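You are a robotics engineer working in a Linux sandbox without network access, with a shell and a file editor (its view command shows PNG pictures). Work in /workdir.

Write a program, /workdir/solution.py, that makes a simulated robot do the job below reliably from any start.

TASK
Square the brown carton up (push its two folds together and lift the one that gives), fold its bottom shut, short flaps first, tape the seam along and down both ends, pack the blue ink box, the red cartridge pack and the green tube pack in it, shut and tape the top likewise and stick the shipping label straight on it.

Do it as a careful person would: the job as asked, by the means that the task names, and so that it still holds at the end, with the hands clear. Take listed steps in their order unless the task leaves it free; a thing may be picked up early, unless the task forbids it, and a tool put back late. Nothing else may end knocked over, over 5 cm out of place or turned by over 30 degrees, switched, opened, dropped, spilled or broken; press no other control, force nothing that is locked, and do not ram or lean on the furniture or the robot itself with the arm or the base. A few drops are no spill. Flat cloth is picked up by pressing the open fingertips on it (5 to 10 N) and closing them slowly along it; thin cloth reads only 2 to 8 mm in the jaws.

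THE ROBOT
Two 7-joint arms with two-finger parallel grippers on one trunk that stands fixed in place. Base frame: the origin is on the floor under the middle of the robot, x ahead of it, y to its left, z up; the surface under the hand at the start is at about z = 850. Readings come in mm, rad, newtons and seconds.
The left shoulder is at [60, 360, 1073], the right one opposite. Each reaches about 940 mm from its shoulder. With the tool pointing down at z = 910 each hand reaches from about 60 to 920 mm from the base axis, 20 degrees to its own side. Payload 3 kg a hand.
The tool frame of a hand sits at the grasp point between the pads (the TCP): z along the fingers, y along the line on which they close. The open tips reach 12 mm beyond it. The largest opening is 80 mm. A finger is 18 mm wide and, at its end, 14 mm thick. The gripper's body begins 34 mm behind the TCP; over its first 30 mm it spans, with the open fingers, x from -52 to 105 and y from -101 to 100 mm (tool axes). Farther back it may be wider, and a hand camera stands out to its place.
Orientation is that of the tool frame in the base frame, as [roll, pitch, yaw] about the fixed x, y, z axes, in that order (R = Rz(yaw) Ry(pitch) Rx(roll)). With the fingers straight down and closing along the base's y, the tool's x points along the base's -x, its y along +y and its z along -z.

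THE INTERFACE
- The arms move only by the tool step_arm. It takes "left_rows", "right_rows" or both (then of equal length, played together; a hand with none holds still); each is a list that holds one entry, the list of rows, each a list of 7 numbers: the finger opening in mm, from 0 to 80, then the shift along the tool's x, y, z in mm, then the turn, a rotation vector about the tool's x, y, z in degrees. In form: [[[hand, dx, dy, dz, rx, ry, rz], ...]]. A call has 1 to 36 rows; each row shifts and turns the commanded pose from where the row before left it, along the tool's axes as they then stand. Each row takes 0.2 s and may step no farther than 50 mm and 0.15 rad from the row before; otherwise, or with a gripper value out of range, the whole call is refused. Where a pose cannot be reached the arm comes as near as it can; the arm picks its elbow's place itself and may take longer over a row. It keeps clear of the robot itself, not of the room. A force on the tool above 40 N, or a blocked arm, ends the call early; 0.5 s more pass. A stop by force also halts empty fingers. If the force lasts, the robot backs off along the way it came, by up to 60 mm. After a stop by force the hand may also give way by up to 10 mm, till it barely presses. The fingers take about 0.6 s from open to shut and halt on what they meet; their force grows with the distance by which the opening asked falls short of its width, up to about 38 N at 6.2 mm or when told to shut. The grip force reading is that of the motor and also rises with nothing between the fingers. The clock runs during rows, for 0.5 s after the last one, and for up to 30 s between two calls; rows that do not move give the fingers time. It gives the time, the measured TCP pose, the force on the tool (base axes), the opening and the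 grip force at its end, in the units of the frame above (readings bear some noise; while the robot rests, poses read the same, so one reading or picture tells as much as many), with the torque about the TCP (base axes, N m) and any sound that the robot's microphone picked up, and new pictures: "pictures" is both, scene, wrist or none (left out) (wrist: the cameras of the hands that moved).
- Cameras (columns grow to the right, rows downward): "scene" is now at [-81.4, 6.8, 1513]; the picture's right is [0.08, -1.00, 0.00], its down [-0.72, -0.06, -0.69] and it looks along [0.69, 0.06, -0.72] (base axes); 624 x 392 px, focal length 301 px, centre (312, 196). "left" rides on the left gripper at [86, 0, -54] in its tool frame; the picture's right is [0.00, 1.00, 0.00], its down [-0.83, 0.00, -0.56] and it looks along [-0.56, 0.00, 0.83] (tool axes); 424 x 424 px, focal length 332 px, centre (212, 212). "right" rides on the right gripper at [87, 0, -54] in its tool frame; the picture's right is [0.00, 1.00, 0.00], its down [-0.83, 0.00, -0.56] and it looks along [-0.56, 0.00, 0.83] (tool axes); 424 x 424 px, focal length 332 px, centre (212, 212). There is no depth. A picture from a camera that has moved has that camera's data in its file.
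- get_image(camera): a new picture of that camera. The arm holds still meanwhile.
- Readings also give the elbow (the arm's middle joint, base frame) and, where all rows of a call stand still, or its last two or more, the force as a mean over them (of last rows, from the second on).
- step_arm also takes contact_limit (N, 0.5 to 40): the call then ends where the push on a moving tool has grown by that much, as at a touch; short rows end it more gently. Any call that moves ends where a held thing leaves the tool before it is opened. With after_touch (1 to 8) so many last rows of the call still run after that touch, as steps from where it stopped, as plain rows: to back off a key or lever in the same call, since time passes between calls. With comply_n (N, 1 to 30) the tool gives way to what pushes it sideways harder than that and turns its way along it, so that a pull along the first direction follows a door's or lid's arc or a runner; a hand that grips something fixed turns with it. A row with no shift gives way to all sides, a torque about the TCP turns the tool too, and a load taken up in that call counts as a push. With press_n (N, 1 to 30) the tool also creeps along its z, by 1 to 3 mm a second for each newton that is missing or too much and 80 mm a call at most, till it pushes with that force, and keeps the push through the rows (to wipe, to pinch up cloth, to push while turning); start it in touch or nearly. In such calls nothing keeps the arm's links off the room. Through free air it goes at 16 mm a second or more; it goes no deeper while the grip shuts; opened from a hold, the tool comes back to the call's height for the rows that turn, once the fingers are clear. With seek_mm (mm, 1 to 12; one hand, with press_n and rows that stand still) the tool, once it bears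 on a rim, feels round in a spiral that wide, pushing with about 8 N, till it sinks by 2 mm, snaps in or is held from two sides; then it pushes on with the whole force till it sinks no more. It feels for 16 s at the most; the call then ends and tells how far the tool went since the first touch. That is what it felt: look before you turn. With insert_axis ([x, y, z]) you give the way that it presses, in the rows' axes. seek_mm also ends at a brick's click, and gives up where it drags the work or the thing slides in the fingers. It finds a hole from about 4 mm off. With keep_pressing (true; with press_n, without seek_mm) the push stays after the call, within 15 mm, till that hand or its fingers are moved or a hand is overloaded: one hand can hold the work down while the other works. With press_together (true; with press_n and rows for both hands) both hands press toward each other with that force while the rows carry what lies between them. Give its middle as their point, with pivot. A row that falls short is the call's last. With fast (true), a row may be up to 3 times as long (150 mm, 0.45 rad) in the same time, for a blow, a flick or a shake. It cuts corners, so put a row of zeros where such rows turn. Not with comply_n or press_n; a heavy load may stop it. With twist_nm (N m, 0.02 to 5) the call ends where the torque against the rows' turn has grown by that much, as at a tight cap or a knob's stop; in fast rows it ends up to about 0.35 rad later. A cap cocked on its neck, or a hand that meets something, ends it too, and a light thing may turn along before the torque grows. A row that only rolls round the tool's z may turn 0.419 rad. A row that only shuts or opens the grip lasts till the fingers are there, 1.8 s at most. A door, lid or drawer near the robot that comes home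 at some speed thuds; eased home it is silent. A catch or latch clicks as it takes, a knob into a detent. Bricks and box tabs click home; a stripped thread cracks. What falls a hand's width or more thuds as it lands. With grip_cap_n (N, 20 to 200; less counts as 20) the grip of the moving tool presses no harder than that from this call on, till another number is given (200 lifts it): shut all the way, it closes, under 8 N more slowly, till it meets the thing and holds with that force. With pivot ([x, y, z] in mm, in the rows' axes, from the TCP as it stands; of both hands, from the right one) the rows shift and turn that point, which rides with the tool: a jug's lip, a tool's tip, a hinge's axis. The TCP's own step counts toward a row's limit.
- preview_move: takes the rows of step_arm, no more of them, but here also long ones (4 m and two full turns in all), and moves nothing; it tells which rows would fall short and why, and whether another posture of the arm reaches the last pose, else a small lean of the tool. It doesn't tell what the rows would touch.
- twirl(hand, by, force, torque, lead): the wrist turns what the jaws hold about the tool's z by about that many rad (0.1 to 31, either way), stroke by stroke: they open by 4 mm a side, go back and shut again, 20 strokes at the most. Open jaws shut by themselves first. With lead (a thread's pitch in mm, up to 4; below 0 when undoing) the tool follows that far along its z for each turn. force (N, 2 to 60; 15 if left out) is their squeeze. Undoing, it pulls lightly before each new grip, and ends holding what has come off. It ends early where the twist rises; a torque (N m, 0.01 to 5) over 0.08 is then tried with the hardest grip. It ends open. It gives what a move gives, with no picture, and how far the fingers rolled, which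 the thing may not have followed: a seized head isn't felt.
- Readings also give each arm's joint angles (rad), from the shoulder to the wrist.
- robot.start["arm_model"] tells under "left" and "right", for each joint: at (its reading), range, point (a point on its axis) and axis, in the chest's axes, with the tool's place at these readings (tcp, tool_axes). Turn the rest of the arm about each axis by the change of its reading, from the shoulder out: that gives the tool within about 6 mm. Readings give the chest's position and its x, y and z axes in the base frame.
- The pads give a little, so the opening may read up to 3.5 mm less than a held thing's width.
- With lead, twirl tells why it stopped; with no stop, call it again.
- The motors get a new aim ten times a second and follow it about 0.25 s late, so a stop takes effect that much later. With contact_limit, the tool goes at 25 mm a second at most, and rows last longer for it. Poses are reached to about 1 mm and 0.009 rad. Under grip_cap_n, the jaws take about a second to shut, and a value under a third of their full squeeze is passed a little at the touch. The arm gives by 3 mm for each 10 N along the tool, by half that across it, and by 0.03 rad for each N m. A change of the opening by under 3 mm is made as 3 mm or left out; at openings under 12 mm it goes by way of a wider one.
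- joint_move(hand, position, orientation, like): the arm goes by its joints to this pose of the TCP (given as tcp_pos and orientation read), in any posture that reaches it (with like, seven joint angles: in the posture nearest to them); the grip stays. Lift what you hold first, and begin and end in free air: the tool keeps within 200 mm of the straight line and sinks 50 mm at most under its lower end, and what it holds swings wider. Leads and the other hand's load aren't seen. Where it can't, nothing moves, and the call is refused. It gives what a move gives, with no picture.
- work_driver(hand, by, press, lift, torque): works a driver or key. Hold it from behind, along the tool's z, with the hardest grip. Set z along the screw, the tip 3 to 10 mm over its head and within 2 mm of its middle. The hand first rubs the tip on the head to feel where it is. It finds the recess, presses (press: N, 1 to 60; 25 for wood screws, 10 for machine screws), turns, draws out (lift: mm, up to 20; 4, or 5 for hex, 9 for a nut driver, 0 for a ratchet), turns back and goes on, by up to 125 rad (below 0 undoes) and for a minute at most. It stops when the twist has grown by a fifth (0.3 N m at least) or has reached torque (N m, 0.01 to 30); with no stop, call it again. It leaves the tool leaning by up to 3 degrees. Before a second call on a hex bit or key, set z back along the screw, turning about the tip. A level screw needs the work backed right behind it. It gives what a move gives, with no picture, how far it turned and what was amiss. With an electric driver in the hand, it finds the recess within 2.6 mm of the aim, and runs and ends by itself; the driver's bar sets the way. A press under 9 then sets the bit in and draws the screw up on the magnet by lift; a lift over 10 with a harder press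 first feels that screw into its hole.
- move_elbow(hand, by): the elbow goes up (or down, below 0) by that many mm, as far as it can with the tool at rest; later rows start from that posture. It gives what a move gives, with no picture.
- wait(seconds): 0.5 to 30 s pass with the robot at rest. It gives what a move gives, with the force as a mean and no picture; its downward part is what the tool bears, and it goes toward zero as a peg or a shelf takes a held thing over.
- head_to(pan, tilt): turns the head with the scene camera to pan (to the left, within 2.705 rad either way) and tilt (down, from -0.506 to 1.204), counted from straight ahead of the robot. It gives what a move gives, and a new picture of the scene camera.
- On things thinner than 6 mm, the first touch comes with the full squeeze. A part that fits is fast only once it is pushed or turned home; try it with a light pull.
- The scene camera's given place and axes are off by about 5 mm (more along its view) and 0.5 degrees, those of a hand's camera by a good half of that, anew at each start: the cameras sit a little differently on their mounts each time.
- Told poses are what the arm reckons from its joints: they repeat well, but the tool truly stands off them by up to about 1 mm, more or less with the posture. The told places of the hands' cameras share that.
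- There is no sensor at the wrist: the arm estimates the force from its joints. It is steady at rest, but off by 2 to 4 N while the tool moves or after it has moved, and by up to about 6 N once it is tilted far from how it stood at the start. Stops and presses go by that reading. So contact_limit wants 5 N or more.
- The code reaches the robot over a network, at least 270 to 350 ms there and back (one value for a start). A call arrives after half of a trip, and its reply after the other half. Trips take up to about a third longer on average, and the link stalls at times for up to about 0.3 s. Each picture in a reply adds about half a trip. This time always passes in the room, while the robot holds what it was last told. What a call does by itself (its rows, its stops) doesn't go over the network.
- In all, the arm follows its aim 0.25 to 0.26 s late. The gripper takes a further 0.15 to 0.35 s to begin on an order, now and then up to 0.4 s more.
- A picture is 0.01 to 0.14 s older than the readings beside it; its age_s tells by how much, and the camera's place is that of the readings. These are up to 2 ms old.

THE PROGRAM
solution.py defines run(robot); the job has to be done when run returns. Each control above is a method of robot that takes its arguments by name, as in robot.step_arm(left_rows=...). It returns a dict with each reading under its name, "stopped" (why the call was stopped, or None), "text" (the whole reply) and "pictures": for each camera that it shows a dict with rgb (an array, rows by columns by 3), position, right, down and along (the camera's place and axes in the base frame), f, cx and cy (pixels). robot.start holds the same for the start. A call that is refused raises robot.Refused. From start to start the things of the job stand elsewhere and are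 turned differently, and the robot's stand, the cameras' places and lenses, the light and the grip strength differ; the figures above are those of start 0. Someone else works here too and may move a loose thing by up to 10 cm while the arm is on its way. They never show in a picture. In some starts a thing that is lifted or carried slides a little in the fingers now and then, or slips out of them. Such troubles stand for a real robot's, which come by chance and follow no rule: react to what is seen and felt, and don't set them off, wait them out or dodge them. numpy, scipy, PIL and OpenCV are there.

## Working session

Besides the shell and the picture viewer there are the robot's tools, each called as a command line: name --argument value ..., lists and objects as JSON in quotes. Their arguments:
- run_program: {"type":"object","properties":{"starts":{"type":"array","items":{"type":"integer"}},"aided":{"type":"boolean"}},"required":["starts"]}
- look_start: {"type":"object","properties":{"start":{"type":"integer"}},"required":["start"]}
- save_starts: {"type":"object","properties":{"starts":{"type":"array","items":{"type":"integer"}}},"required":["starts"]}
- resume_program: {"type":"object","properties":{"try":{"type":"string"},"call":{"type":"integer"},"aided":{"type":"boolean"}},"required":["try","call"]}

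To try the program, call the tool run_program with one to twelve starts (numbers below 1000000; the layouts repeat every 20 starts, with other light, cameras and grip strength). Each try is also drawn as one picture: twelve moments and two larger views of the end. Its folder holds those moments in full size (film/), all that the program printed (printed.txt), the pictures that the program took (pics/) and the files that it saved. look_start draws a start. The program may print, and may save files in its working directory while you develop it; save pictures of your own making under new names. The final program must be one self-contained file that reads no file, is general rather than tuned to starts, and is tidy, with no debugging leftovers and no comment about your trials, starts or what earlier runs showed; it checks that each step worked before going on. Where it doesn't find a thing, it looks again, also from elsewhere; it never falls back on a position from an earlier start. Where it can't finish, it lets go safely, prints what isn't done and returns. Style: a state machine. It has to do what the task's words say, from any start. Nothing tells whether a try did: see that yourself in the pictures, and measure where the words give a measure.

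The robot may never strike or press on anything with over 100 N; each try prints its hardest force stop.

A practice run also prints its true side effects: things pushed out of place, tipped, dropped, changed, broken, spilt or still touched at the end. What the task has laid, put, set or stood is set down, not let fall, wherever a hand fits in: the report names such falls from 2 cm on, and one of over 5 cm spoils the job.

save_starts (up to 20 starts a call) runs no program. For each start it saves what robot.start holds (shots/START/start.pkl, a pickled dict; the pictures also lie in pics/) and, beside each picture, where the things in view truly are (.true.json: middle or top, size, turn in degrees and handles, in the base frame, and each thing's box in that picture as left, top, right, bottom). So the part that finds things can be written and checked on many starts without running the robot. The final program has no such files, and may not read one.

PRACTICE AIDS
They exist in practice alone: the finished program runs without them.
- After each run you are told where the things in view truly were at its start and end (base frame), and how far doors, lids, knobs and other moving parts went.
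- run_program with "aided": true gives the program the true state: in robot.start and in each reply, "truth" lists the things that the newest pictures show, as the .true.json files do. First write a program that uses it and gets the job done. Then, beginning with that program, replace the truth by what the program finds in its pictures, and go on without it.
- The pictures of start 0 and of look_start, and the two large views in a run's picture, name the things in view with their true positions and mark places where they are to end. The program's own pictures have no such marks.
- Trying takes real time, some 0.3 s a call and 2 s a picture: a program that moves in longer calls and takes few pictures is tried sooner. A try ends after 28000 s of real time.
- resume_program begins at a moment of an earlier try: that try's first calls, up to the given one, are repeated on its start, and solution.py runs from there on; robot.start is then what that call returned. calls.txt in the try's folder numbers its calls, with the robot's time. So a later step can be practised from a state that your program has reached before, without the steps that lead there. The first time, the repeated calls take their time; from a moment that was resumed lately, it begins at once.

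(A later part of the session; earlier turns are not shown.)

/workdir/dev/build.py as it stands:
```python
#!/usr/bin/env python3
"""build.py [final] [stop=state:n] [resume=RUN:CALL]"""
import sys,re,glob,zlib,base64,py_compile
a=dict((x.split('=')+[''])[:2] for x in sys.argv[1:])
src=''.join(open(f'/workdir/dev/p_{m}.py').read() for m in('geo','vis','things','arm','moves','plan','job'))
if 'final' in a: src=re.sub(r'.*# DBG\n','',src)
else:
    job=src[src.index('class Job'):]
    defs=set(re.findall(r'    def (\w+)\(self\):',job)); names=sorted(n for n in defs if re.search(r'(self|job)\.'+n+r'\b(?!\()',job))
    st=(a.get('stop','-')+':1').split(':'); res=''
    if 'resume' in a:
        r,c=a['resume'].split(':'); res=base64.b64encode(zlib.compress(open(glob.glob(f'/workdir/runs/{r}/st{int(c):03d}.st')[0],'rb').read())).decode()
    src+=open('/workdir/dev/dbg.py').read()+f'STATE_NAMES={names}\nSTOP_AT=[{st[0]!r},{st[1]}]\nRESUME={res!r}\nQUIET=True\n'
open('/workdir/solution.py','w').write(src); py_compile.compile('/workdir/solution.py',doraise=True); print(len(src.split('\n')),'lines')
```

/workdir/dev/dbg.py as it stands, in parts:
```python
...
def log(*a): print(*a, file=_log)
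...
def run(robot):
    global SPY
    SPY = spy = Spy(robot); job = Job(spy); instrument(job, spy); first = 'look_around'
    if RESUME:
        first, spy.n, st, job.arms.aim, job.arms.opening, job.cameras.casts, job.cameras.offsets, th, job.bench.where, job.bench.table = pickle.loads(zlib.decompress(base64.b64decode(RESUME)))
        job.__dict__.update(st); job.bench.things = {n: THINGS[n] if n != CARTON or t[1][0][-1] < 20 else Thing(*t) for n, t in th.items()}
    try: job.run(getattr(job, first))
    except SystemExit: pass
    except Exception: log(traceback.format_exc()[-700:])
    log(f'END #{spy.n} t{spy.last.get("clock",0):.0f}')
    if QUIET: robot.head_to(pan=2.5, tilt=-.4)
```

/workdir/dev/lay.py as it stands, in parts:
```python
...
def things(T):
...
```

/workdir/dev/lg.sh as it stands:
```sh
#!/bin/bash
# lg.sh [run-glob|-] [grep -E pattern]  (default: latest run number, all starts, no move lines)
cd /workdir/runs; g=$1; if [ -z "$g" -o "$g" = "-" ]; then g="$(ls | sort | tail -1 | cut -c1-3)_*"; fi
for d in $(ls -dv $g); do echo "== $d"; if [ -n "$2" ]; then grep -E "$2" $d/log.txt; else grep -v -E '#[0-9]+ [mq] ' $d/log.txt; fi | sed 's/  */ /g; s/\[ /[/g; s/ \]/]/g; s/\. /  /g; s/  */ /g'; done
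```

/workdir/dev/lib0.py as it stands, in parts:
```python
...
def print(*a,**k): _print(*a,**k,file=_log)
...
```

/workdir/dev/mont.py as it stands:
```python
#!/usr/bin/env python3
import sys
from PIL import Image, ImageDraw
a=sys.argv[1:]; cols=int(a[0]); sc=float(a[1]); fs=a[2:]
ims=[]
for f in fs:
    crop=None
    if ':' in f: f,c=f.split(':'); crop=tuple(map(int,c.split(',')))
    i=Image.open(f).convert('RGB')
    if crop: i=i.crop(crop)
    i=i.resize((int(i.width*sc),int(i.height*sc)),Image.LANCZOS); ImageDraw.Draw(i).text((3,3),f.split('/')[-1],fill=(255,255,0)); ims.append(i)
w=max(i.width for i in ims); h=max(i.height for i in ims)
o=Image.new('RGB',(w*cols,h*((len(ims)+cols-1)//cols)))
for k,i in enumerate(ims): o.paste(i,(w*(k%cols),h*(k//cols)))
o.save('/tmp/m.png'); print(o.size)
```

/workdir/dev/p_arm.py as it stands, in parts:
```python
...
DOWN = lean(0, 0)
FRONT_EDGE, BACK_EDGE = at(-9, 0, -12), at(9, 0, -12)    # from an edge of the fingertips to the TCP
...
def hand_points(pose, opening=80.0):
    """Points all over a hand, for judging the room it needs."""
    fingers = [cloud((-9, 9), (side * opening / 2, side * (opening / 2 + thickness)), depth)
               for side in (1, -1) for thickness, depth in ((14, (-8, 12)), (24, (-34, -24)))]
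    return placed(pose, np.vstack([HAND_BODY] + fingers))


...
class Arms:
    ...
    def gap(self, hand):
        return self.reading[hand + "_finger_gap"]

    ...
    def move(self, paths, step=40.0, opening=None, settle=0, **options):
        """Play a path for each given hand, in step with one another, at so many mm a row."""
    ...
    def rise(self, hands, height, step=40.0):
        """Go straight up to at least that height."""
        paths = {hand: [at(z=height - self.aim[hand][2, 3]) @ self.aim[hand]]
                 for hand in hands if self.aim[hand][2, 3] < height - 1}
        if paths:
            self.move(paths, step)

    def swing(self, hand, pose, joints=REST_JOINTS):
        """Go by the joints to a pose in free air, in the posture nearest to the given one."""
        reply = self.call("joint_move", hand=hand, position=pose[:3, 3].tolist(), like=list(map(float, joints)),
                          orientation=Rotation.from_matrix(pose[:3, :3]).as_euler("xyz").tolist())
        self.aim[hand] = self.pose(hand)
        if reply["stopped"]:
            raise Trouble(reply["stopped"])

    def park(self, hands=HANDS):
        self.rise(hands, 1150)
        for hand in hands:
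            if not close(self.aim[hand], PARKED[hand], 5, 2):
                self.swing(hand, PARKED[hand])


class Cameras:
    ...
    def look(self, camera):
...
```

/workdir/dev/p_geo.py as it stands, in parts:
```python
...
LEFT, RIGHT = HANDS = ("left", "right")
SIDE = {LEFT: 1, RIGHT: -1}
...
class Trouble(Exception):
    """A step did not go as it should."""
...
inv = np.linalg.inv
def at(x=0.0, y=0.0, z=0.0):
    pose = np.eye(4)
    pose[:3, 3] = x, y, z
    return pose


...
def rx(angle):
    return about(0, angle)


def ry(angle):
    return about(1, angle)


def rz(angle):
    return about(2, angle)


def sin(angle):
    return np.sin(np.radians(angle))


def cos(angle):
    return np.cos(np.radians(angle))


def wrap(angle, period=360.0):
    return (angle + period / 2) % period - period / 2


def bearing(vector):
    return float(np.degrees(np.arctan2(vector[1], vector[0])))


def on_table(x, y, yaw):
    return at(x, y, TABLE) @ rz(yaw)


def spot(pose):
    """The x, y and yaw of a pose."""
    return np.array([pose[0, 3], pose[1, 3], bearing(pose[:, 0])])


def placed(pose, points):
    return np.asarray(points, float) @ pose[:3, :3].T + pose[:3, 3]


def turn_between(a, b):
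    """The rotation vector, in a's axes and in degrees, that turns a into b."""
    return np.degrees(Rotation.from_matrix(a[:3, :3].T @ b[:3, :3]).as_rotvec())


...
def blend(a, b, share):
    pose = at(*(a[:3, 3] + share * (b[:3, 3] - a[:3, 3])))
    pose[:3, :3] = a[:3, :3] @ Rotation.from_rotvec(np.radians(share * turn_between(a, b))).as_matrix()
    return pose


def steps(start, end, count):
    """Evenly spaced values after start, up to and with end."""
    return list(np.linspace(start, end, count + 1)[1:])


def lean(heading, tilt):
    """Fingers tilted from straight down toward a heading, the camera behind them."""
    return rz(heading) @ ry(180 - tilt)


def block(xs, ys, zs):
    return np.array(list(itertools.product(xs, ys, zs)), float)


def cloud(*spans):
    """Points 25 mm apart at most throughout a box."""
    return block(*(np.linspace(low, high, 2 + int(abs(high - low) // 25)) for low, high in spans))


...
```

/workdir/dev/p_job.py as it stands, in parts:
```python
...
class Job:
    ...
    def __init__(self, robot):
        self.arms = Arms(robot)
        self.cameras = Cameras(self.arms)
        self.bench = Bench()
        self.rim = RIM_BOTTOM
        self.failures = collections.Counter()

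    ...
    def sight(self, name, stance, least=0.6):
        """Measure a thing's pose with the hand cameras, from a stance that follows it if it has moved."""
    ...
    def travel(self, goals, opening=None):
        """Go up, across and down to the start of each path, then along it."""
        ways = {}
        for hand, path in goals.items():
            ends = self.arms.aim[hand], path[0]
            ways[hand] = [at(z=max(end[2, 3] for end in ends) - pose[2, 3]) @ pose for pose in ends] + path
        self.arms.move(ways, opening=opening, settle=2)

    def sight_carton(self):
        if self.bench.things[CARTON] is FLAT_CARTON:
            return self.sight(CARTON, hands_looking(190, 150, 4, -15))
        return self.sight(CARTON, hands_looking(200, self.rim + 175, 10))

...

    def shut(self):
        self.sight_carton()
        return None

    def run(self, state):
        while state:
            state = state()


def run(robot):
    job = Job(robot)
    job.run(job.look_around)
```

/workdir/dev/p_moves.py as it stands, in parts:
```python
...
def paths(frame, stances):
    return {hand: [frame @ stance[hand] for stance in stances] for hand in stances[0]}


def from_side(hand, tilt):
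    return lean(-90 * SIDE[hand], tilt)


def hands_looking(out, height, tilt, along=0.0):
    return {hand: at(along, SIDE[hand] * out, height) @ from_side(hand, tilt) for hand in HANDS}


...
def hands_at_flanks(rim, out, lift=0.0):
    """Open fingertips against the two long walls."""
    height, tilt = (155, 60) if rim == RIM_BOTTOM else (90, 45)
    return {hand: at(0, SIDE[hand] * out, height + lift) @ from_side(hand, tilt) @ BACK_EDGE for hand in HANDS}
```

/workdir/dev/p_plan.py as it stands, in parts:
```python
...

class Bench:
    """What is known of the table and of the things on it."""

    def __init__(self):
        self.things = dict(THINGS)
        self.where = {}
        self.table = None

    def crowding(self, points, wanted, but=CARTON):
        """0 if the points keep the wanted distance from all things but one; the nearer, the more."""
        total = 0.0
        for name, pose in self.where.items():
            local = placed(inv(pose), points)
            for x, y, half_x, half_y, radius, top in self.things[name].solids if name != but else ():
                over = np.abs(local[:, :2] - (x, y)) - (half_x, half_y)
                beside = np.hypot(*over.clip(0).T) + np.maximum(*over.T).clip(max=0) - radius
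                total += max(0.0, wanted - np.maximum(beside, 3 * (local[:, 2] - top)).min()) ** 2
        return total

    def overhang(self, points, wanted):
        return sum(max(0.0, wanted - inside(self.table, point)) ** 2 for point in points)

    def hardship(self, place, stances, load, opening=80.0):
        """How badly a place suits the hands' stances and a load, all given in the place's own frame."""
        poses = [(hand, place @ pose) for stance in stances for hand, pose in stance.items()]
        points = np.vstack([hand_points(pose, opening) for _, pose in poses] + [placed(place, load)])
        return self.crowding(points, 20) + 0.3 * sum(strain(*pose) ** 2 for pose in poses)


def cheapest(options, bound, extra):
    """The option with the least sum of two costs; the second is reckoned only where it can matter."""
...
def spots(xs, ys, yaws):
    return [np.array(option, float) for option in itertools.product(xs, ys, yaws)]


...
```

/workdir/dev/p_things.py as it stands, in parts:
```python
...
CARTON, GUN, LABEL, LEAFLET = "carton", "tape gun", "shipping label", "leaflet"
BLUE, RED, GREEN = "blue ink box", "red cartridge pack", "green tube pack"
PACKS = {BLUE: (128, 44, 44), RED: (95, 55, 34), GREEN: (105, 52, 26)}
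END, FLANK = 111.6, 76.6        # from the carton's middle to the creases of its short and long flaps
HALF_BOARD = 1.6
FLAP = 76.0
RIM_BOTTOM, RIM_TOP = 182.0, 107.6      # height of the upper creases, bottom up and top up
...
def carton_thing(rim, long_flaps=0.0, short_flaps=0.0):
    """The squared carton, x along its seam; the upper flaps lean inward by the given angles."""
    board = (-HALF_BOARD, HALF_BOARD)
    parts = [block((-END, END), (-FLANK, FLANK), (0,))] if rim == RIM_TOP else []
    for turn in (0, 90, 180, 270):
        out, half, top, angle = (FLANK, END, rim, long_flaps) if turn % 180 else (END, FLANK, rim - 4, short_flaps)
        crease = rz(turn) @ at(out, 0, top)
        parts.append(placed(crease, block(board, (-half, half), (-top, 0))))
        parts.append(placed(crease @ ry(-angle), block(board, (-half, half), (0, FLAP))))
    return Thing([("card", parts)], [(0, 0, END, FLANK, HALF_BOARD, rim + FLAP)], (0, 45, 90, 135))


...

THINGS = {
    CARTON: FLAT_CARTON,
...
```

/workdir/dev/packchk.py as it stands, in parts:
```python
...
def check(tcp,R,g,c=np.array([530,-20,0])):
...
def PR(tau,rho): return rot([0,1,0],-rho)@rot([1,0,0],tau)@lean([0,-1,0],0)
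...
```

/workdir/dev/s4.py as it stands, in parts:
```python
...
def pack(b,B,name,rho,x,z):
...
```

View /tmp/m.png

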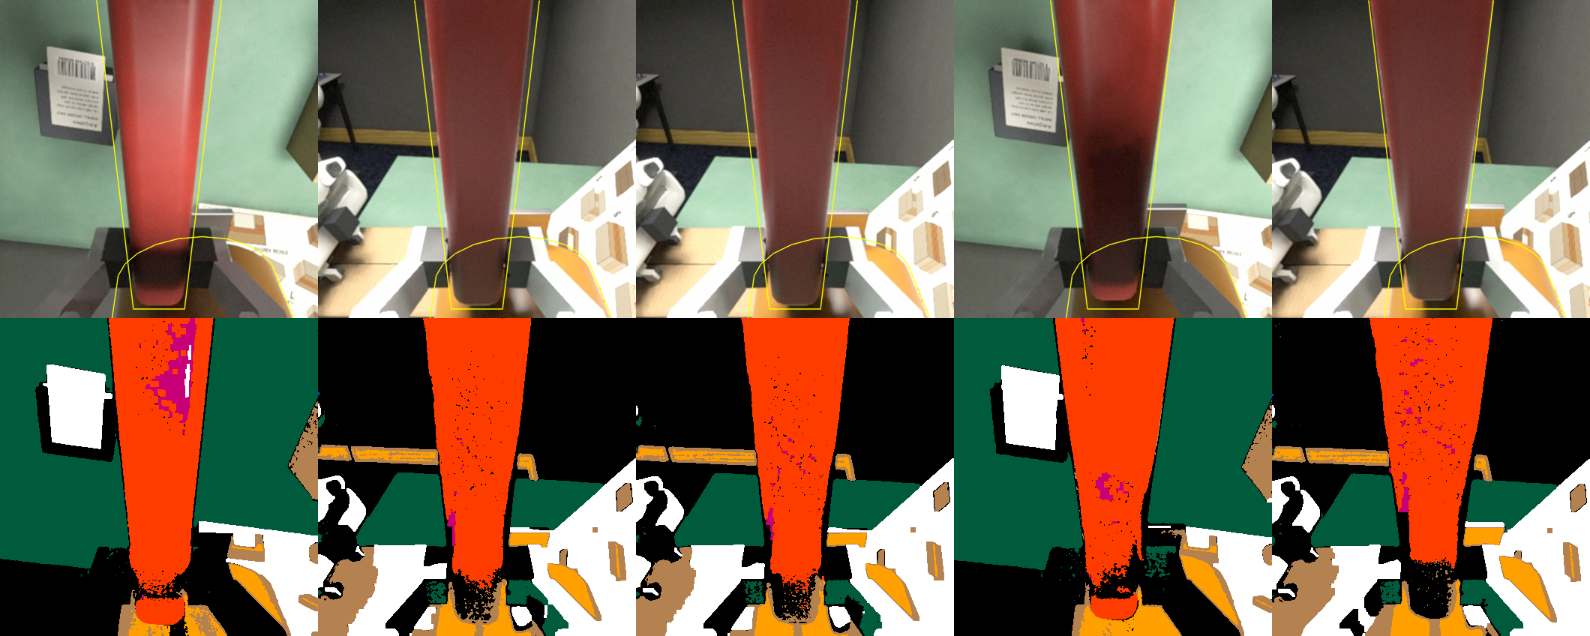

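```bash
cd /workdir/dev; grep -h "pack(b" e1[0-4].py; grep -h "^{" ../runs/023_start3/log.txt; cat packchk.py; cat lab.py | head -30
```

```text
{'blue': ([596.0, -20.0, 879.0], -90.0, 0)}
{'red ': ([522.0, -22.0, 872.0], 90.0, 4)}
{'gree': ([523.0, -17.0, 902.0], -90.0, 4)}
import sys,os; sys.path.insert(0,'/workdir/dev'); os.chdir('/tmp')
from kin import *
exec(open('/workdir/dev/lib0.py').read()); print=_print
def seg(a,b,n=8): return list(np.linspace(a,b,n))
def parts(g):
    P={}
    P['fing']=[(x,s*y,b) for x in(-9,9) for s in(-1,1) for y,b in((g/2+14,-12),(g/2+27,30))]
    P['body']=[p for x in(-20,20) for s in(-1,1) for p in seg((x*.85,s*95,34),(x,s*102,42),3)+seg((x,s*102,42),(x,s*98,108))]
    P['box']=[p for y in(-17,17) for p in seg((-52,y,43),(-52,y,80))]
    P['cam']=[p for y in(-13,13) for a,c in(((72,66),(96,50)),((96,50),(107,66)),((107,66),(84,82)),((28,86),(75,68))) for p in seg((a[0],y,a[1]),(c[0],y,c[1]))]
    P['wrist']=[(44*np.cos(a),44*np.sin(a),b) for a in np.arange(0,6.28,.3) for b in range(110,250,10)]+[(x,88,b) for x in(-31,31) for b in(110,130)]
    return {k:np.array(v)*[1,1,-1] for k,v in P.items()}
SP=np.random.default_rng(0).normal(size=(300,3)); SP/=np.linalg.norm(SP,axis=1)[:,None]
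def check(tcp,R,g,c=np.array([530,-20,0])):
    W={k:tcp+v@R.T for k,v in parts(g).items()}
    q,e=ik('left',tcp+c,R,[.6,.2,0,2,0,1.3,-.6]); _,_,P,A=fk('left',q)
    W['l6']=np.vstack([P[5]-c+t*A[5]+55*SP for t in(0,)])
    o=[]
    for nm,d,h,zh in(('L',[0,1,0],75,957.6),('R',[0,-1,0],75,957.6),('far',[1,0,0],110,953.6),('near',[-1,0,0],110,953.6)):
        wall=(99,'');fl=(0,'')
        for k,w in W.items():
            u=w@d-h; z=w[:,2]-zh; t=np.abs(w@np.cross(d,[0,0,1]))<185-h
            m=t&(z<0)
            if m.any(): wall=min(wall,(-u[m].max(),k))
            m=t&(z>=0)&(np.hypot(u,z)<78)
            if m.any(): fl=max(fl,(np.degrees(np.arctan2(u[m],z[m])).max(),k))
        o.append(f"{nm} {wall[0]:3.0f}{wall[1]:5s}{fl[0]:3.0f}°{fl[1]:5s}")
    return ' | '.join(o)+f" low {W['body'][:,2].min():.0f} e{e:.2f}"
def PR(tau,rho): return rot([0,1,0],-rho)@rot([1,0,0],tau)@lean([0,-1,0],0)
if __name__=='__main__':
  for tau in(10,15,20,25):
    for rho,x,z in((25,29,905),(20,23,903),(-10,-12,892),(-10,-12,899),(-10,-12,918)):
        R=PR(tau,rho); y=-70+52*np.cos(np.radians(tau))+80*np.sin(np.radians(tau))
        print(tau,f'{rho:3d} {x:3d} {y:3.0f}',z,check(np.array([x,y,z]),R,60))
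import sys,glob,os; sys.path.insert(0,'/workdir/dev')
from vt import *
d=sorted(glob.glob('/workdir/runs/*'))[-1]+'/'; n=len(glob.glob(d+'l?.pkl')); x,y,w=map(int,sys.argv[1:4])
show([cv2.resize(load(d+f'l{i}.pkl')['rgb'],(300,300),interpolation=cv2.INTER_AREA) for i in range(n)]+[cv2.resize(load(d+f'sl{i}.pkl')['rgb'][y:y+w,x:x+w],(300,300),interpolation=cv2.INTER_CUBIC) for i in range(n)],n)
```

```bash
cd /workdir/dev; grep -h "blue ink" e*.py | head -3; ls ../runs/023_start3; ./mont.py 3 1 ../runs/023_start3/p[brg].png
```

```text
    for name,r,rn in zip(('blue ink box','red cartridge pack','green tube pack'),rs,('gun','label','parkr')):
a0.pkl
a0.png
a1.pkl
a1.png
a4.pkl
a4.png
a5.pkl
a5.png
a9.pkl
a9.png
calls.txt
film
film.png
log.txt
pb.pkl
pb.png
pg.pkl
pg.png
pics
pr.pkl
pr.png
printed.txt
solution.py
(1272, 424)
```

View /tmp/m.png

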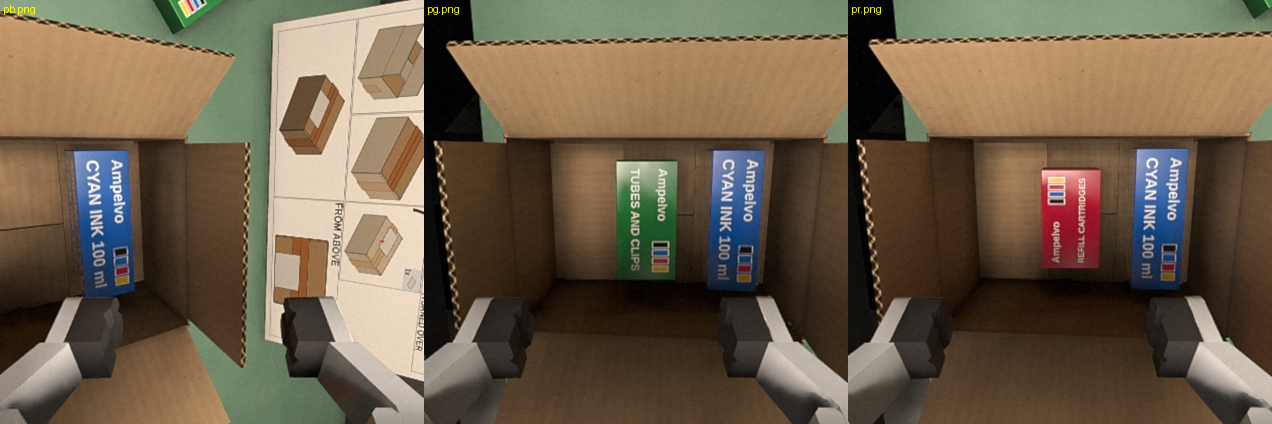

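```bash
cd /workdir/dev; grep "blue ink" ../runs/023_start3/solution.py; grep -B6 "^{'blue" ../runs/023_start3/log.txt | cut -c1-200; python3 - <<'E'
exec(open('/workdir/dev/packchk.py').read().split("if __name__")[0])
for rho,x,z in((33,33,908),(28,29,906),(24,26,905),(20,22,904),(0,0,900),(-10,-12,894),(-15,-17,896),(-20,-22,898),(-10,-12,921),(0,0,916)):
    print(rho,x,z,check(np.array([x,13,z]),PR(23,rho),60))
E
```

```text
    pack(b,B,'blue ink box',33,37,906); pack(b,B,'red cartridge pack',-4,-4,889); pack(b,B,'green tube pack',-4,-4,915)
   TEXT the left forearm leant on something, up to 10 N
t291 l [566.1  -8.9 906.2] F[ 0.2  1.6 -0.6] g42.9 
[0.887, 0.45, -0.136, 1.96, -0.881, 0.843, -0.044]
   TEXT the left forearm leant on something, up to 8 N
   TEXT the left forearm leant on something, up to 4 N
    pb C[533, 55, 905] yaw0.0 tilt90 rtf=1 ftf=-34 btf=-34 ltf=0 rw=90 bw=90 lw=90 rbf=90 fbf=90 bbf=90 
{'blue': ([596.0, -20.0, 879.0], -90.0, 0)}
33 33 908 L  49fing  27°cam   | R   9box   17°wrist | far  32fing   0°      | near   2body   0°      low 877 e0.00
28 29 906 L  49fing  23°cam   | R   9box   15°wrist | far  35fing   0°      | near   6body   0°      low 883 e0.00
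24 26 905 L  49fing  20°cam   | R   9box   14°wrist | far  38fing   0°      | near   9body   0°      low 889 e0.00
20 22 904 L  49fing  18°cam   | R   9box   14°wrist | far  42fing   0°      | near  11body   0°      low 895 e0.00
0 0 900 L  49fing  15°cam   | R   9box   11°wrist | far   8body   0°      | near   8body   0°      low 925 e0.00
-10 -12 894 L  49fing  23°cam   | R   9box   14°wrist | far  11body   0°      | near   3body   0°      low 902 e0.00
-15 -17 896 L  49fing  23°cam   | R   9box   15°wrist | far  10body   0°      | near   2body   0°      low 895 e0.00
-20 -22 898 L  49fing  25°cam   | R   9box   15°wrist | far   8body   0°      | near  42fing   0°      low 889 e0.00
-10 -12 921 L  49fing  10°cam   | R  15box    5°wrist | far  13body   0°      | near  52fing   0°      low 929 e0.00
0 0 916 L  49fing  10°cam   | R  15box    6°wrist | far   8body   0°      | near   8body   0°      low 941 e0.00
```

```bash
cd /workdir/dev; python3 - <<'E'
s=open('p_moves.py').read()
s=s.replace('else (90, 45)','else (100, 45)')
s+='''def hands_turning(out, lift, pitch, tilt):
    """Open fingertips against the two long walls of a carton that is being turned over."""
    edge = at(z=9) @ from_side(LEFT, tilt) @ BACK_EDGE if tilt < 90 else at(z=-9) @ from_side(LEFT, tilt) @ FRONT_EDGE
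    return {hand: at(z=93 + lift) @ ry(pitch) @ rz(90 - 90 * SIDE[hand]) @ at(y=out) @ edge for hand in HANDS}


# The stances from here on are given from the middle of the carton's upper creases.

def on_flap(crease, radius, angle, outside=HALF_BOARD):
    """How far out and how high a point on a flap lies when the flap leans inward by the angle."""
    return crease - radius * sin(angle) + outside * cos(angle), radius * cos(angle) + outside * sin(angle)


def at_far_flap(out, height, roll=0.0):
    return {LEFT: at(out, 40, height - 4) @ ry(-roll) @ from_side(LEFT, 0) @ at(0, -40, -12)}


def at_near_flap(out, height, across=-40.0):
    return {RIGHT: at(-out, across, height - 4) @ ry(-30) @ from_side(RIGHT, 0) @ at(0, 54, -12)}


def at_long_flap(hand, out, height, along=45.0, tilt=50.0):
    return {hand: at(along, SIDE[hand] * out, height) @ from_side(hand, tilt) @ FRONT_EDGE}


def within_long_flaps(out, height):
    return {**at_long_flap(LEFT, out, height, 0, 15), **at_long_flap(RIGHT, out, height, 0, 15)}


def astride_seam(out, height, along=-85.0):
    """The left fingers, 50 mm apart, across the near end of the seam."""
    return {LEFT: at(along, out, height) @ lean(0, 20) @ at(-9, -25, -12)}


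def gun_at(along, height, tilt, across=0.0):
    """The pose of the tape gun, nose down, for a place of its roller."""
    return at(along, across, height + HALF_BOARD) @ ry(90 + tilt) @ rx(90) @ at(-235, 33, -29)


def in_carton(along, height, roll=0.0):
    return {LEFT: at(along, 13, height - RIM_TOP) @ ry(-roll) @ from_side(LEFT, -23)}


def pinching(slope, yaw, camera_side):
    """The hand on the label's free end, from the line where that end bends up."""
    return ry(slope) @ at(-30) @ rz(yaw) @ ry(90) @ rz(90 * camera_side)


def on_pack(name, place):
    """The left hand's grip on a pack that lies there, the camera toward the left or the robot."""
    x, y, yaw = spot(place)
    easy = bearing((x - 60, y - 360)) - 45
    return on_table(x, y, easy + wrap(yaw - easy, 180)) @ at(-11, 0, PACKS[name][2] - 5) @ lean(0, -23)


'''
open('p_moves.py','w').write(s)

s=open('p_plan.py').read()
i=s.index('    def crowding'); j=s.index('    def overhang')
s=s[:i]+'''    def crowding(self, points, wanted, but=CARTON):
        return sum(nearness(self.things[name], pose, points, wanted) for name, pose in self.where.items() if name != but)

'''+s[j:]
s=s.replace('''class Bench:''','''def nearness(thing, pose, points, wanted):
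    """0 if the points keep the wanted distance from the thing; the nearer they come, the more."""
    local = placed(inv(pose), points)
    total = 0.0
    for x, y, half_x, half_y, radius, top in thing.solids:
        over = np.abs(local[:, :2] - (x, y)) - (half_x, half_y)
        beside = np.hypot(*over.clip(0).T) + np.maximum(*over.T).clip(max=0) - radius
        total += max(0.0, wanted - np.maximum(beside, 3 * (local[:, 2] - top)).min()) ** 2
    return total


class Bench:''')
s+='''def place_for_packing(bench):
    """Where to set the carton down top up, so that the left hand still gets at each pack."""
    now = spot(bench.where[CARTON])
    grips = np.vstack([hand_points(on_pack(name, bench.where[name])) for name in PACKS])
    stances = [hands_turning(90, 0, 180, 112)]
    load = cloud((-END, END + 30), (-FLANK, FLANK), (0, 25))

    def trouble(option):
        place = on_table(*option)
        return (nearness(SPREAD_CARTON, place, grips, 20) + bench.hardship(place, stances, load)
                + bench.overhang(placed(place, block((-END, END), (-FLANK, FLANK), (0,))), 5))

    options = spots(range(460, 681, 10), range(-180, 81, 10), range(-30, 31, 5)) + [now]
    return on_table(*cheapest(options, lambda s: 60 * any(s != now) + np.linalg.norm((s - now) * (1, 1, 3)), trouble))


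def grip_on_gun(bench):
    """The deepest grip on the handle, near the roll, for which the hand has room."""
    def grip(option):
        return at(option[0], 0, option[1]) @ DOWN

    return grip(cheapest(list(itertools.product((35, 45), (32, 38, 44))), lambda option: 5 * option[1] - option[0],
                         lambda option: 10 * bench.crowding(hand_points(bench.where[GUN] @ grip(option), 50), 6, GUN)))


def grip_on_label(arms, label):
    """The yaw, the camera's side and the arm's posture with which the label's end can best be pinched."""
    best, most = None, -np.inf
    for yaw, side, wrist in itertools.product((0, 15, -15, 30, -30, 45, -45), (1, -1), (2.3, 0.0, -2.3)):
        joints, slack = [0.4, 0.1, -0.6, 2.4, wrist, 0.5, -0.7], 0.3
        for x, z in ((-19, 60), (8, 140), (-52, 160)):
            joints, room = arms.posture(RIGHT, label @ at(x, 0, z) @ pinching(40, yaw, side), joints)
            slack = min(slack, room)
        worth = slack - abs(yaw) / 250 + 0.05 * side
        if slack > 0 and worth > most:
            best, most = (yaw, side, joints), worth
    if best is None:
        raise Trouble("the label is out of reach")
    return best


'''
open('p_plan.py','w').write(s)

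s=open('p_things.py').read()
s=s.replace('''block(board, (-half, half), (0, FLAP))''','''block(board, (3 - half, half - 3), (0, FLAP))''')
s=s.replace('''[(0, 0, END, FLANK, HALF_BOARD, rim + FLAP)]''','''[(0, 0, END, FLANK - FLAP * sin(min(long_flaps, 0)), HALF_BOARD, rim + FLAP)]''')
s=s.replace('''THINGS = {''','''SPREAD_CARTON = carton_thing(RIM_TOP, -34)

THINGS = {''')
open('p_things.py','w').write(s)

s=open('p_arm.py').read()
s=s.replace('''    def park(self''','''    def posture(self, hand, pose, joints):
        """Joint angles near the given ones that reach the pose, and their least distance from a stop."""
        model = self.robot.start["arm_model"][hand]
        low, high = np.transpose(model["range"])
        chest = at(*self.reading["chest position"])
        tool = at(*model["tcp"])
        tool[:3, :3] = np.transpose(model["tool_axes"])
        for _ in range(40):
            link, points, axes = chest, [], []
            for point, axis, angle in zip(model["point"], model["axis"], np.subtract(joints, model["at"])):
                points.append(placed(link, point))
                axes.append(link[:3, :3] @ axis)
                hinge = at(*point)
                hinge[:3, :3] = cv2.Rodrigues(np.multiply(axis, angle))[0]
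                link = link @ hinge @ at(*np.negative(point))
            now = link @ tool
            miss = np.append((pose - now)[:3, 3] / 300, now[:3, :3] @ np.radians(turn_between(now, pose)))
            room = np.minimum(joints - low, high - joints)
            if np.linalg.norm(miss) < 0.003:
                return joints, room.min()
            jacobian = np.vstack([np.cross(axes, now[:3, 3] - points).T / 300, np.transpose(axes)])
            ease = np.clip(room / 0.4, 0.05, 1.0)
            change = ease * (jacobian.T @ np.linalg.solve((jacobian * ease) @ jacobian.T + 0.001 * np.eye(6), miss))
            joints = np.clip(joints + change * min(1.0, 0.3 / np.abs(change).max()), low, high)
        return joints, -1.0

    def park(self''')
open('p_arm.py','w').write(s)

s=open('p_job.py').read()
i=s.index('    def shut(self)'); j=s.index('    def run(self')
s=s[:i]+'''    # ---- shutting and taping

    def creases(self):
        return self.bench.where[CARTON] @ at(z=self.rim)

    def work(self, stances, step=40.0, **options):
        self.arms.move(paths(self.creases(), stances), step, **options)

    def shut(self):
        """Fold the short flaps in and the long ones over them; the left hand stays on the seam."""
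        self.arms.park()
        self.sight_carton()
        self.travel(paths(self.creases(), [{**at_far_flap(128, 124, 12), **at_near_flap(138, 104)}]))
        self.work([{**at_far_flap(128, 62, 12), **at_near_flap(138, 58)}], 15)
        self.work([{**at_far_flap(*on_flap(END, 62 + 4 * share, 90 * share), 12 - 12 * share),
                    **at_near_flap(*on_flap(END, 58, min(112 * share, 93), 5 - 3.4 * share))}
                   for share in np.linspace(0, 1, 18)], 7)
        start = -14 if self.rim == RIM_BOTTOM else -49
        out, height = on_flap(FLANK, FLAP, start)[0] + 5, on_flap(FLANK, 50, start)[1] + 5
        withdrawals = {RIGHT: [at_near_flap(65, 19), at_near_flap(135, 49), at_near_flap(135, 74, -170)],
                       LEFT: [at_far_flap(45, height) for height in (30, 60, 114)] + [at_long_flap(LEFT, out + 25, 110)]}
        for hand in (RIGHT, LEFT):
            self.work(withdrawals[hand] + [at_long_flap(hand, out + 20, 75), at_long_flap(hand, out, height)])
            self.work([at_long_flap(hand, *on_flap(FLANK, 50, angle)) for angle in np.linspace(start, 90, 18)]
                      + [at_long_flap(hand, 26.6, -1)], 7)
        self.work([at_long_flap(LEFT, 28, 15), at_long_flap(LEFT, 60, 70), astride_seam(45, 85)], 25, opening=50)
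        self.work([astride_seam(42, 50)] + [astride_seam(*on_flap(FLANK, 52, angle)) for angle in steps(42, 90, 8)]
                  + [astride_seam(25, -1)], 7)
        self.work([at_long_flap(RIGHT, 26.6, 15), at_long_flap(RIGHT, 70, 50)], 20)
        self.bench.things[CARTON] = carton_thing(self.rim, 90, 90)
        self.sight(CARTON, {RIGHT: hands_looking(220, self.rim + 110, 15, 20)[RIGHT]}, 0.5)
        return self.take_gun

    def take_gun(self):
        self.arms.park([RIGHT])
        gun = self.sight(GUN, {RIGHT: at(30, 0, 140) @ DOWN})
        self.grip = grip_on_gun(self.bench)
        self.arms.move({RIGHT: [at(z=32) @ gun @ self.grip]}, opening=50)
        self.arms.move({RIGHT: [gun @ self.grip]}, 5, settle=1, contact_limit=15)
        self.arms.grip(RIGHT, 0)
        if not 17 < self.arms.gap(RIGHT) < 26:
            raise Trouble("the tape gun's handle is not in the fingers")
        self.arms.move({RIGHT: [at(z=height) @ gun @ self.grip for height in (10, 25, 50, 120)]})
        return self.tape

    def roll(self, keys, step=5.0):
        way = [key for a, b in zip(keys, keys[1:]) for key in steps(a, b, 1 + int(abs(a[2] - b[2]) // 4))]
        self.work([{RIGHT: gun_at(*key) @ self.grip} for key in [keys[0]] + way], step)

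    def tape(self):
        """Run the gun up the far end, along the seam and down the near end, and cut the tape off there."""
        self.work([{RIGHT: gun_at(100, 45, 0, -170) @ self.grip}], 30, settle=2)
        for c in ("scene", RIGHT): self.cameras.look(c)    # DBG
        self.work([{RIGHT: gun_at(140, 35, 10) @ self.grip}], 30, settle=2)
        for c in ("scene", RIGHT, LEFT): self.cameras.look(c)    # DBG
        self.roll([(138, -50, 16)], 20)
        self.arms.heard = ""
        self.roll([(117, -50, 16), (117, 0, 12), (110, 9, 5), (10, 10, 5)])
        self.work([astride_seam(25, 20), astride_seam(40, 50, -100), astride_seam(150, 60, -100),
                   at_long_flap(LEFT, 100, 50, -10, 55), at_long_flap(LEFT, 58, 15, -10, 55)], 25)
        self.work([at_long_flap(LEFT, 58, 0, -10, 55)], 3, opening=80)
        self.roll([(10, 10, 5), (-40, 10, -20), (-105, 10, -45), (-118, 8, -48), (-122, 0, -48), (-119, -10, -48),
                   (-119, -50, -48)])
        self.roll([(-119, -50, tilt) for tilt in (-45, -42, -40, -38, -38)] + [(-145, -50, -38)])
        self.roll([(-145, -50, -38), (-150, 60, -15)], 25)
        self.work([at_long_flap(LEFT, 58, 20, -10, 55), at_long_flap(LEFT, 150, 120, -10, 55)])
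        return self.return_gun

    def return_gun(self):
        rest = self.bench.where[GUN] @ self.grip
        self.arms.move({RIGHT: [self.creases() @ gun_at(0, 60, 0, -190) @ self.grip, at(z=130) @ rest, at(z=25) @ rest]})
        self.arms.move({RIGHT: [rest]}, 4, settle=1)
        self.arms.grip(RIGHT, 50)
        self.arms.park()
        return self.inspect_seam

    def inspect_seam(self):
        self.sight_carton()
        self.cameras.look("scene")    # DBG
        return self.turn_over if self.rim == RIM_BOTTOM else self.peel_label

    # ---- packing

    def turn_over(self):
        start = self.bench.where[CARTON]
        goal = place_for_packing(self.bench)

        def play(keys, count, step=40.0):
            keys = [key for pair in zip(keys, keys[1:]) for key in steps(*pair, count)]
            self.arms.move({hand: [blend(start, goal, key[0]) @ hands_turning(*key[1:])[hand] for key in keys]
                            for hand in HANDS}, step)

        self.travel(paths(start, [hands_turning(115, 150, 0, 45), hands_turning(90, 0, 0, 45)]), 80)
        self.arms.move(paths(start, [hands_turning(74, 0, 0, 45)]), 3)
        play([(0, 74, 0, 0, 45), (0, 74, 117, 0, 60), (1, 74, 117, 60, 90), (1, 74, 117, 120, 90),
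              (1, 74, 117, 180, 112), (1, 74, 8, 180, 112)], 11)
        play([(1, 74, 8, 180, 112), (1, 74, -3, 180, 112), (1, 90, -3, 180, 112), (1, 120, 150, 180, 112)], 4)
        self.rim = RIM_TOP
        self.bench.things[CARTON], self.bench.where[CARTON] = carton_thing(RIM_TOP), goal
        self.arms.park()
        return self.spread_flaps

    def spread_flaps(self):
        """Bend the long flaps outward, out of the packing hand's way."""
        self.sight_carton()
        self.work([within_long_flaps(90, 130), within_long_flaps(62, 100)])
        self.work([within_long_flaps(62, 60)]
                  + [within_long_flaps(*on_flap(FLANK, 60, -angle, -HALF_BOARD)) for angle in range(0, 73, 6)], 8)
        self.work([within_long_flaps(115, 50), within_long_flaps(115, 130)], 20)
        self.bench.things[CARTON] = SPREAD_CARTON
        self.sight_carton()
        self.arms.park()
        return self.take_pack

    def take_pack(self):
        name = self.unpacked[0]
        width = PACKS[name][1]
        place = self.bench.where[name]
        grip = on_pack(name, self.sight(name, {LEFT: inv(place) @ at(z=95) @ on_pack(name, place) @ ry(-8)}, 0.1))
        opening = cheapest((width + 22, width + 14, width + 8), lambda gap: -gap,
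                           lambda gap: self.bench.crowding(hand_points(grip, gap), 6, name))
        self.arms.move({LEFT: [at(z=30) @ grip]}, opening=opening, settle=1)
        self.arms.move({LEFT: [grip]}, 5, settle=1, contact_limit=15)
        self.arms.grip(LEFT, 0)
        if abs(self.arms.gap(LEFT) - width + 1) > 4:
            raise Trouble(f"the {name} is not in the fingers")
        self.arms.move({LEFT: [at(z=height) @ grip for height in (10, 30, 230)]})
        return self.stow_pack

    def stow_pack(self):
        """The blue box goes across the far end, the red pack in the middle and the green one on that."""
        name = self.unpacked[0]
        along, height, roll = {BLUE: (22, 53, 22), RED: (0, 34, 0), GREEN: (0, 60, 0)}[name]
        self.work([in_carton(along, 260, roll)], settle=1)
        self.work([in_carton(along, height + 15, roll)], 10)
        self.work([in_carton(along, height, roll)], 4, settle=1)
        self.arms.grip(LEFT, PACKS[name][1] + 10)
        if name == BLUE:
            self.work([in_carton(along, 100, roll), in_carton(-2, 90)], 10)
            self.arms.grip(LEFT, 0)
            self.work([in_carton(-2, 45)], 8)
            for opening in (20, 35, 50, 65, 80):
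                self.work([in_carton(-2, 45)], opening=opening)
            along = roll = 0
        self.work([in_carton(along, 260, roll)], 15, settle=2)
        self.cameras.look(LEFT)
        self.unpacked.pop(0)
        del self.bench.things[name], self.bench.where[name]
        if self.unpacked:
            return self.take_pack
        self.arms.park()
        return self.set_for_taping

    # ---- the label

    def peel_label(self):
        """Lift the label's free end with the lower finger, pinch it and peel the label off its feeder."""
        place = self.bench.where[LABEL]
        x, y, _ = spot(place)
        far = np.hypot(x - 60, y + 360) > 740
        view = on_table(x, y, bearing((x - 60, y + 360))) @ (at(-60, 0, 205) @ lean(0, 15) if far else at(0, 0, 205) @ DOWN)
        label = self.sight(LABEL, {RIGHT: inv(place) @ view}, 0.5)
        yaw, side, joints = grip_on_label(self.arms, label)
        log('  label grip', yaw, side, np.round(joints, 2).tolist())    # DBG
        self.pinch = yaw, side

        def pose(x, z):
            return label @ at(x, 0, z) @ pinching(40, *self.pinch)

        self.arms.rise([RIGHT], 1130)
        self.arms.swing(RIGHT, pose(-52, 180), joints)
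        self.arms.move({RIGHT: [pose(-52, 63)]}, 30, opening=40)
        self.arms.move({RIGHT: [pose(-19, 61), pose(-19, 75)]}, 5, settle=2)
        self.cameras.look(RIGHT)    # DBG
        self.arms.grip(RIGHT, 0)
        self.arms.move({RIGHT: [pose(-14, 96), pose(8, 140)]}, 4)
        self.arms.move({RIGHT: [pose(8, 210)]}, 10, settle=2)
        self.cameras.look(RIGHT)    # DBG
        return self.stick_label

    def stick_label(self):
        """Set the hanging edge on the carton, lay the label down from it, let go and press it on."""
        def pose(angle, radius=75.0):
            return at(50 - radius * cos(angle), -25, HALF_BOARD + radius * sin(angle)) @ pinching(45, *self.pinch)

        self.work([{RIGHT: pose(60, 130)}], 25, settle=2)
        for c in ("scene", RIGHT): self.cameras.look(c)    # DBG
        self.work([{RIGHT: pose(59, 85)}], 15)
        self.work([{RIGHT: pose(angle)} for angle in (59, 59, 59, 52, 45, 38, 30, 22, 15, 8, 2)], 4, settle=2)
        normal = np.array([sin(45), 0, cos(45)])
        self.work([{RIGHT: at(*8 * normal) @ pose(2)}], 3, opening=16, settle=4)
        self.work([{RIGHT: at(*up * normal) @ pose(2) @ at(z=-back)} for up, back in ((5, 12), (2, 30), (2, 60))], 3)
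        self.arms.park()
        return self.press_label

    def press_label(self):
        def pose(along, height):
            return {RIGHT: at(along, -25, height + 12) @ DOWN}

        self.travel(paths(self.creases(), [pose(0, 130)]), 80)
        self.cameras.look(RIGHT)
        for along in (31, -7, -45):
            self.work([pose(along, 25)], opening=24)
            self.work([pose(along, 6), pose(along, 3), pose(along, 0), pose(along, 0)], 4)
            self.work([pose(along, 25)], 8)
        self.travel(paths(self.creases(), [pose(0, 130)]), 80)
        self.cameras.look(RIGHT)
        self.arms.park()
        return None

'''+s[j:]
s=s.replace('''        self.failures =''','''        self.unpacked = list(PACKS)
        self.grip = self.pinch = None
        self.failures =''')
open('p_job.py','w').write(s)
E
./build.py
```

```text
1160 lines
```

run_program --starts '[3]' --aided true

```text
start 3: the program ran to its end; ended at 123 s after 45 calls; force stops 1, the hardest at 45 N; side effects: ord carton left bottom is still touched; ord carton back bottom is still touched; ord carton right bottom is still touched; picture: runs/038_start3/film.png
truly, at the start (base frame, mm): brown carton middle [550.0, 25.0, 852.0], turned -90.0 degrees; blue ink box middle [702.0, 375.0, 872.0], turned -84.0 degrees; brown carton inside top [503.0, 25.0, 928.0], turned -90.0 degrees; red cartridge pack middle [567.0, 374.0, 867.0], turned -171.0 degrees; green tube pack middle [716.0, 210.0, 863.0], turned -143.0 degrees; shipping label middle [575.0, -490.0, 925.0], turned -90.0 degrees; brown carton back top flap middle [641.0, -125.0, 861.0], turned to 0.0 degrees (shut 90.0, open 0.0); brown carton back wall middle [550.0, -125.0, 861.0], turned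 to 178.0 degrees (shut 90.0, open 0.0); red tape gun middle [569.0, -351.0, 879.0], turned 10.0 degrees; brown carton back bottom flap middle [459.0, -125.0, 861.0], turned to 0.0 degrees (shut 90.0, open 0.0); brown carton front top flap middle [641.0, 25.0, 852.0], turned to 0.0 degrees (shut 90.0, open 0.0); brown carton left top flap middle [637.0, 60.0, 858.0], turned to 0.0 degrees (shut 90.0, open 0.0); carton leaflet middle [919.0, -20.0, 983.0], turned -90.0 degrees; brown carton left wall middle [550.0, 60.0, 858.0], turned to 2.0 degrees (shut 90.0, open 0.0); brown carton front bottom flap middle [459.0, 25.0, 852.0], turned to 0.0 degrees (shut 90.0, open 0.0); label feeder middle [601.0, -490.0, 887.0], turned -90.0 degrees
truly, at the end (base frame, mm): brown carton middle [558.0, 72.0, 979.0], turned 177.0 degrees; green tube pack middle [716.0, 210.0, 863.0], turned -143.0 degrees; brown carton back bottom flap middle [557.0, -60.0, 1064.0], turned to 34.6 degrees (shut 90.0, open 0.0); brown carton front bottom flap middle [558.0, 72.0, 1070.0], turned to -0.9 degrees (shut 90.0, open 0.0); brown carton left bottom flap middle [630.0, -10.0, 1029.0], turned to 88.8 degrees (shut 90.0, open 0.0); brown carton right bottom flap middle [483.0, 0.0, 1029.0], turned to 89.1 degrees (shut 90.0, open 0.0); brown carton back wall middle [556.0, -82.0, 979.0], turned to 88.0 degrees (shut 90.0, open 0.0); brown carton left wall middle [668.0, -11.0, 979.0], turned to 92.0 degrees (shut 90.0, open 0.0); brown carton right wall middle [445.0, 0.0, 979.0], turned to 92.0 degrees (shut 90.0, open 0.0); brown carton front top flap middle [557.0, 67.0, 888.0], turned to 6.1 degrees (shut 90.0, open 0.0); brown carton left top flap middle [668.0, -11.0, 891.0], turned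 to 0.0 degrees (shut 90.0, open 0.0); brown carton right top flap middle [445.0, 0.0, 891.0], turned to -0.0 degrees (shut 90.0, open 0.0); carton leaflet middle [919.0, -20.0, 983.0], turned -90.0 degrees
truly, parts that move: brown carton back top flap turns from 90 (shut) to 0 (open) degrees: 0 at the start, -1 to 0.9 on the way, -0.4 at the end; brown carton back wall turns from 90 (shut) to 0 (open) degrees: 178 at the start, 53 to 178 on the way, 88 at the end; brown carton back bottom flap turns from 90 (shut) to 0 (open) degrees: 0 at the start, -0.7 to 34.6 on the way, 34.6 at the end; brown carton front top flap turns from 90 (shut) to 0 (open) degrees: 0 at the start, -0.3 to 6.7 on the way, 6.1 at the end; brown carton left top flap turns from 90 (shut) to 0 (open) degrees: 0 at the start, 0 to 0 on the way, 0 at the end; brown carton left wall turns from 90 (shut) to 0 (open) degrees: 2 at the start, 2 to 127 on the way, 92 at the end; brown carton front bottom flap turns from 90 (shut) to 0 (open) degrees: 0 at the start, -0.9 to 0.1 on the way, -0.9 at the end; brown carton left bottom flap turns from 90 (shut) to 0 (open) degrees: 0 at the start, 0 to 89.4 on the way, 88.8 at the end
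```

```bash
cd /workdir/dev; ./lg.sh | tail -n +12
```

```text
 #28 sight carton [513.1 -19.5 41.3] err [-3.4 1 -1.2] bw=92 lw=88 rw=88 
 place_for_taping [550 -30 -10.] 0.5s
SHUT #33 t88
 #38 sight carton [550.2 -26.2 -9.4] err [-2.8 5.3 0.1] bw=92 rw=88 lw=88 
 #43 T stops so far: 1, the hardest at 45 N
 #43 T stopped in row 18 (right hand): the force on the tool passed its limit at 45 N (the readings are from after the stop); the commanded pose is now the measured one
TROUBLE shut stopped in row 18 (right hand): the force on the tool passed its limit at 45 N (the readings are from after the stop); the commanded pose is now the m
 S bbf=35 fbf=-1 lbf=89 rbf=89 bw=88 lw=92 rw=92 ftf=6 
e in np.linspace(start, 90, 18)]
 ~~~~~~~~~^^^^^^^^^^^^^^^^^^^^^^^^^^^^^^^^^^^^^^^^^^^^^^^^^^^^^^^^^^^^^^^^^^^^^^^^^^^^^^^^^^^^^^^^^
 + [at_long_flap(hand, 26.6, -1)], 7)
 ^^^^^^^^^^^^^^^^^^^^^^^^^^^^^^^^^^^^
 File "solution.py", line 861, in work
 self.arms.move(paths(self.creases(), stances), step, **options)
 ~~~~~~~~~~~~~~^^^^^^^^^^^^^^^^^^^^^^^^^^^^^^^^^^^^^^^^^^^^^^^^^
 File "solution.py", line 424, in move
 raise Trouble(reply["stopped"] or "a pose is out of reach")
<run_path>.Trouble: stopped in row 18 (right hand): the force on the tool passed its limit at 45 N (the readings are from after the stop); the commanded pose is now the measured one

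END #44 t0
```

```bash
cd /workdir/dev; sed -i 's/    except SystemExit: pass/    except (SystemExit, Trouble): pass/' dbg.py; ./lg.sh - '#(39|4.) m'; ls ../runs/038_start3/film | tail -4; python3 -c "
from PIL import Image
im=Image.open('/workdir/runs/038_start3/film.png'); print(im.size); w,h=im.size; im.crop((0,int(h*.6),w,h)).save('/tmp/m.png')"
```

```text
== 038_start3
 #39 m l[643.3 -1.6 1155.1] F[1.1 0.2 0.8] g80.1 | r[357 -34.6 1114.4] F[-0.3 2.9 -3.2] g80.1
 #40 m l[643.2 -0.8 1092.7] F[0.3 -0.6 -0.3] g80.1 | r[357.1 -35.2 1067.8] F[0.9 1.9 -0.5] g80.1
 #41 m l[562.7 12.1 1042.7] F[-0.1 0.6 4.2] g80.1 | r[440.1 -48.5 1010.7] F[0.4 1.1 1.4] g80.1
 #42 m r[578.4 -137.7 1098.3] F[0.9 1.1 -1.1] g80.1
 #43 m r[591.1 -71.6 1076.7] F[0.8 -2.2 2.9] g80.1
08_99s.png
09_106s.png
10_120s.png
11_123s.png
(1280, 1000)
```

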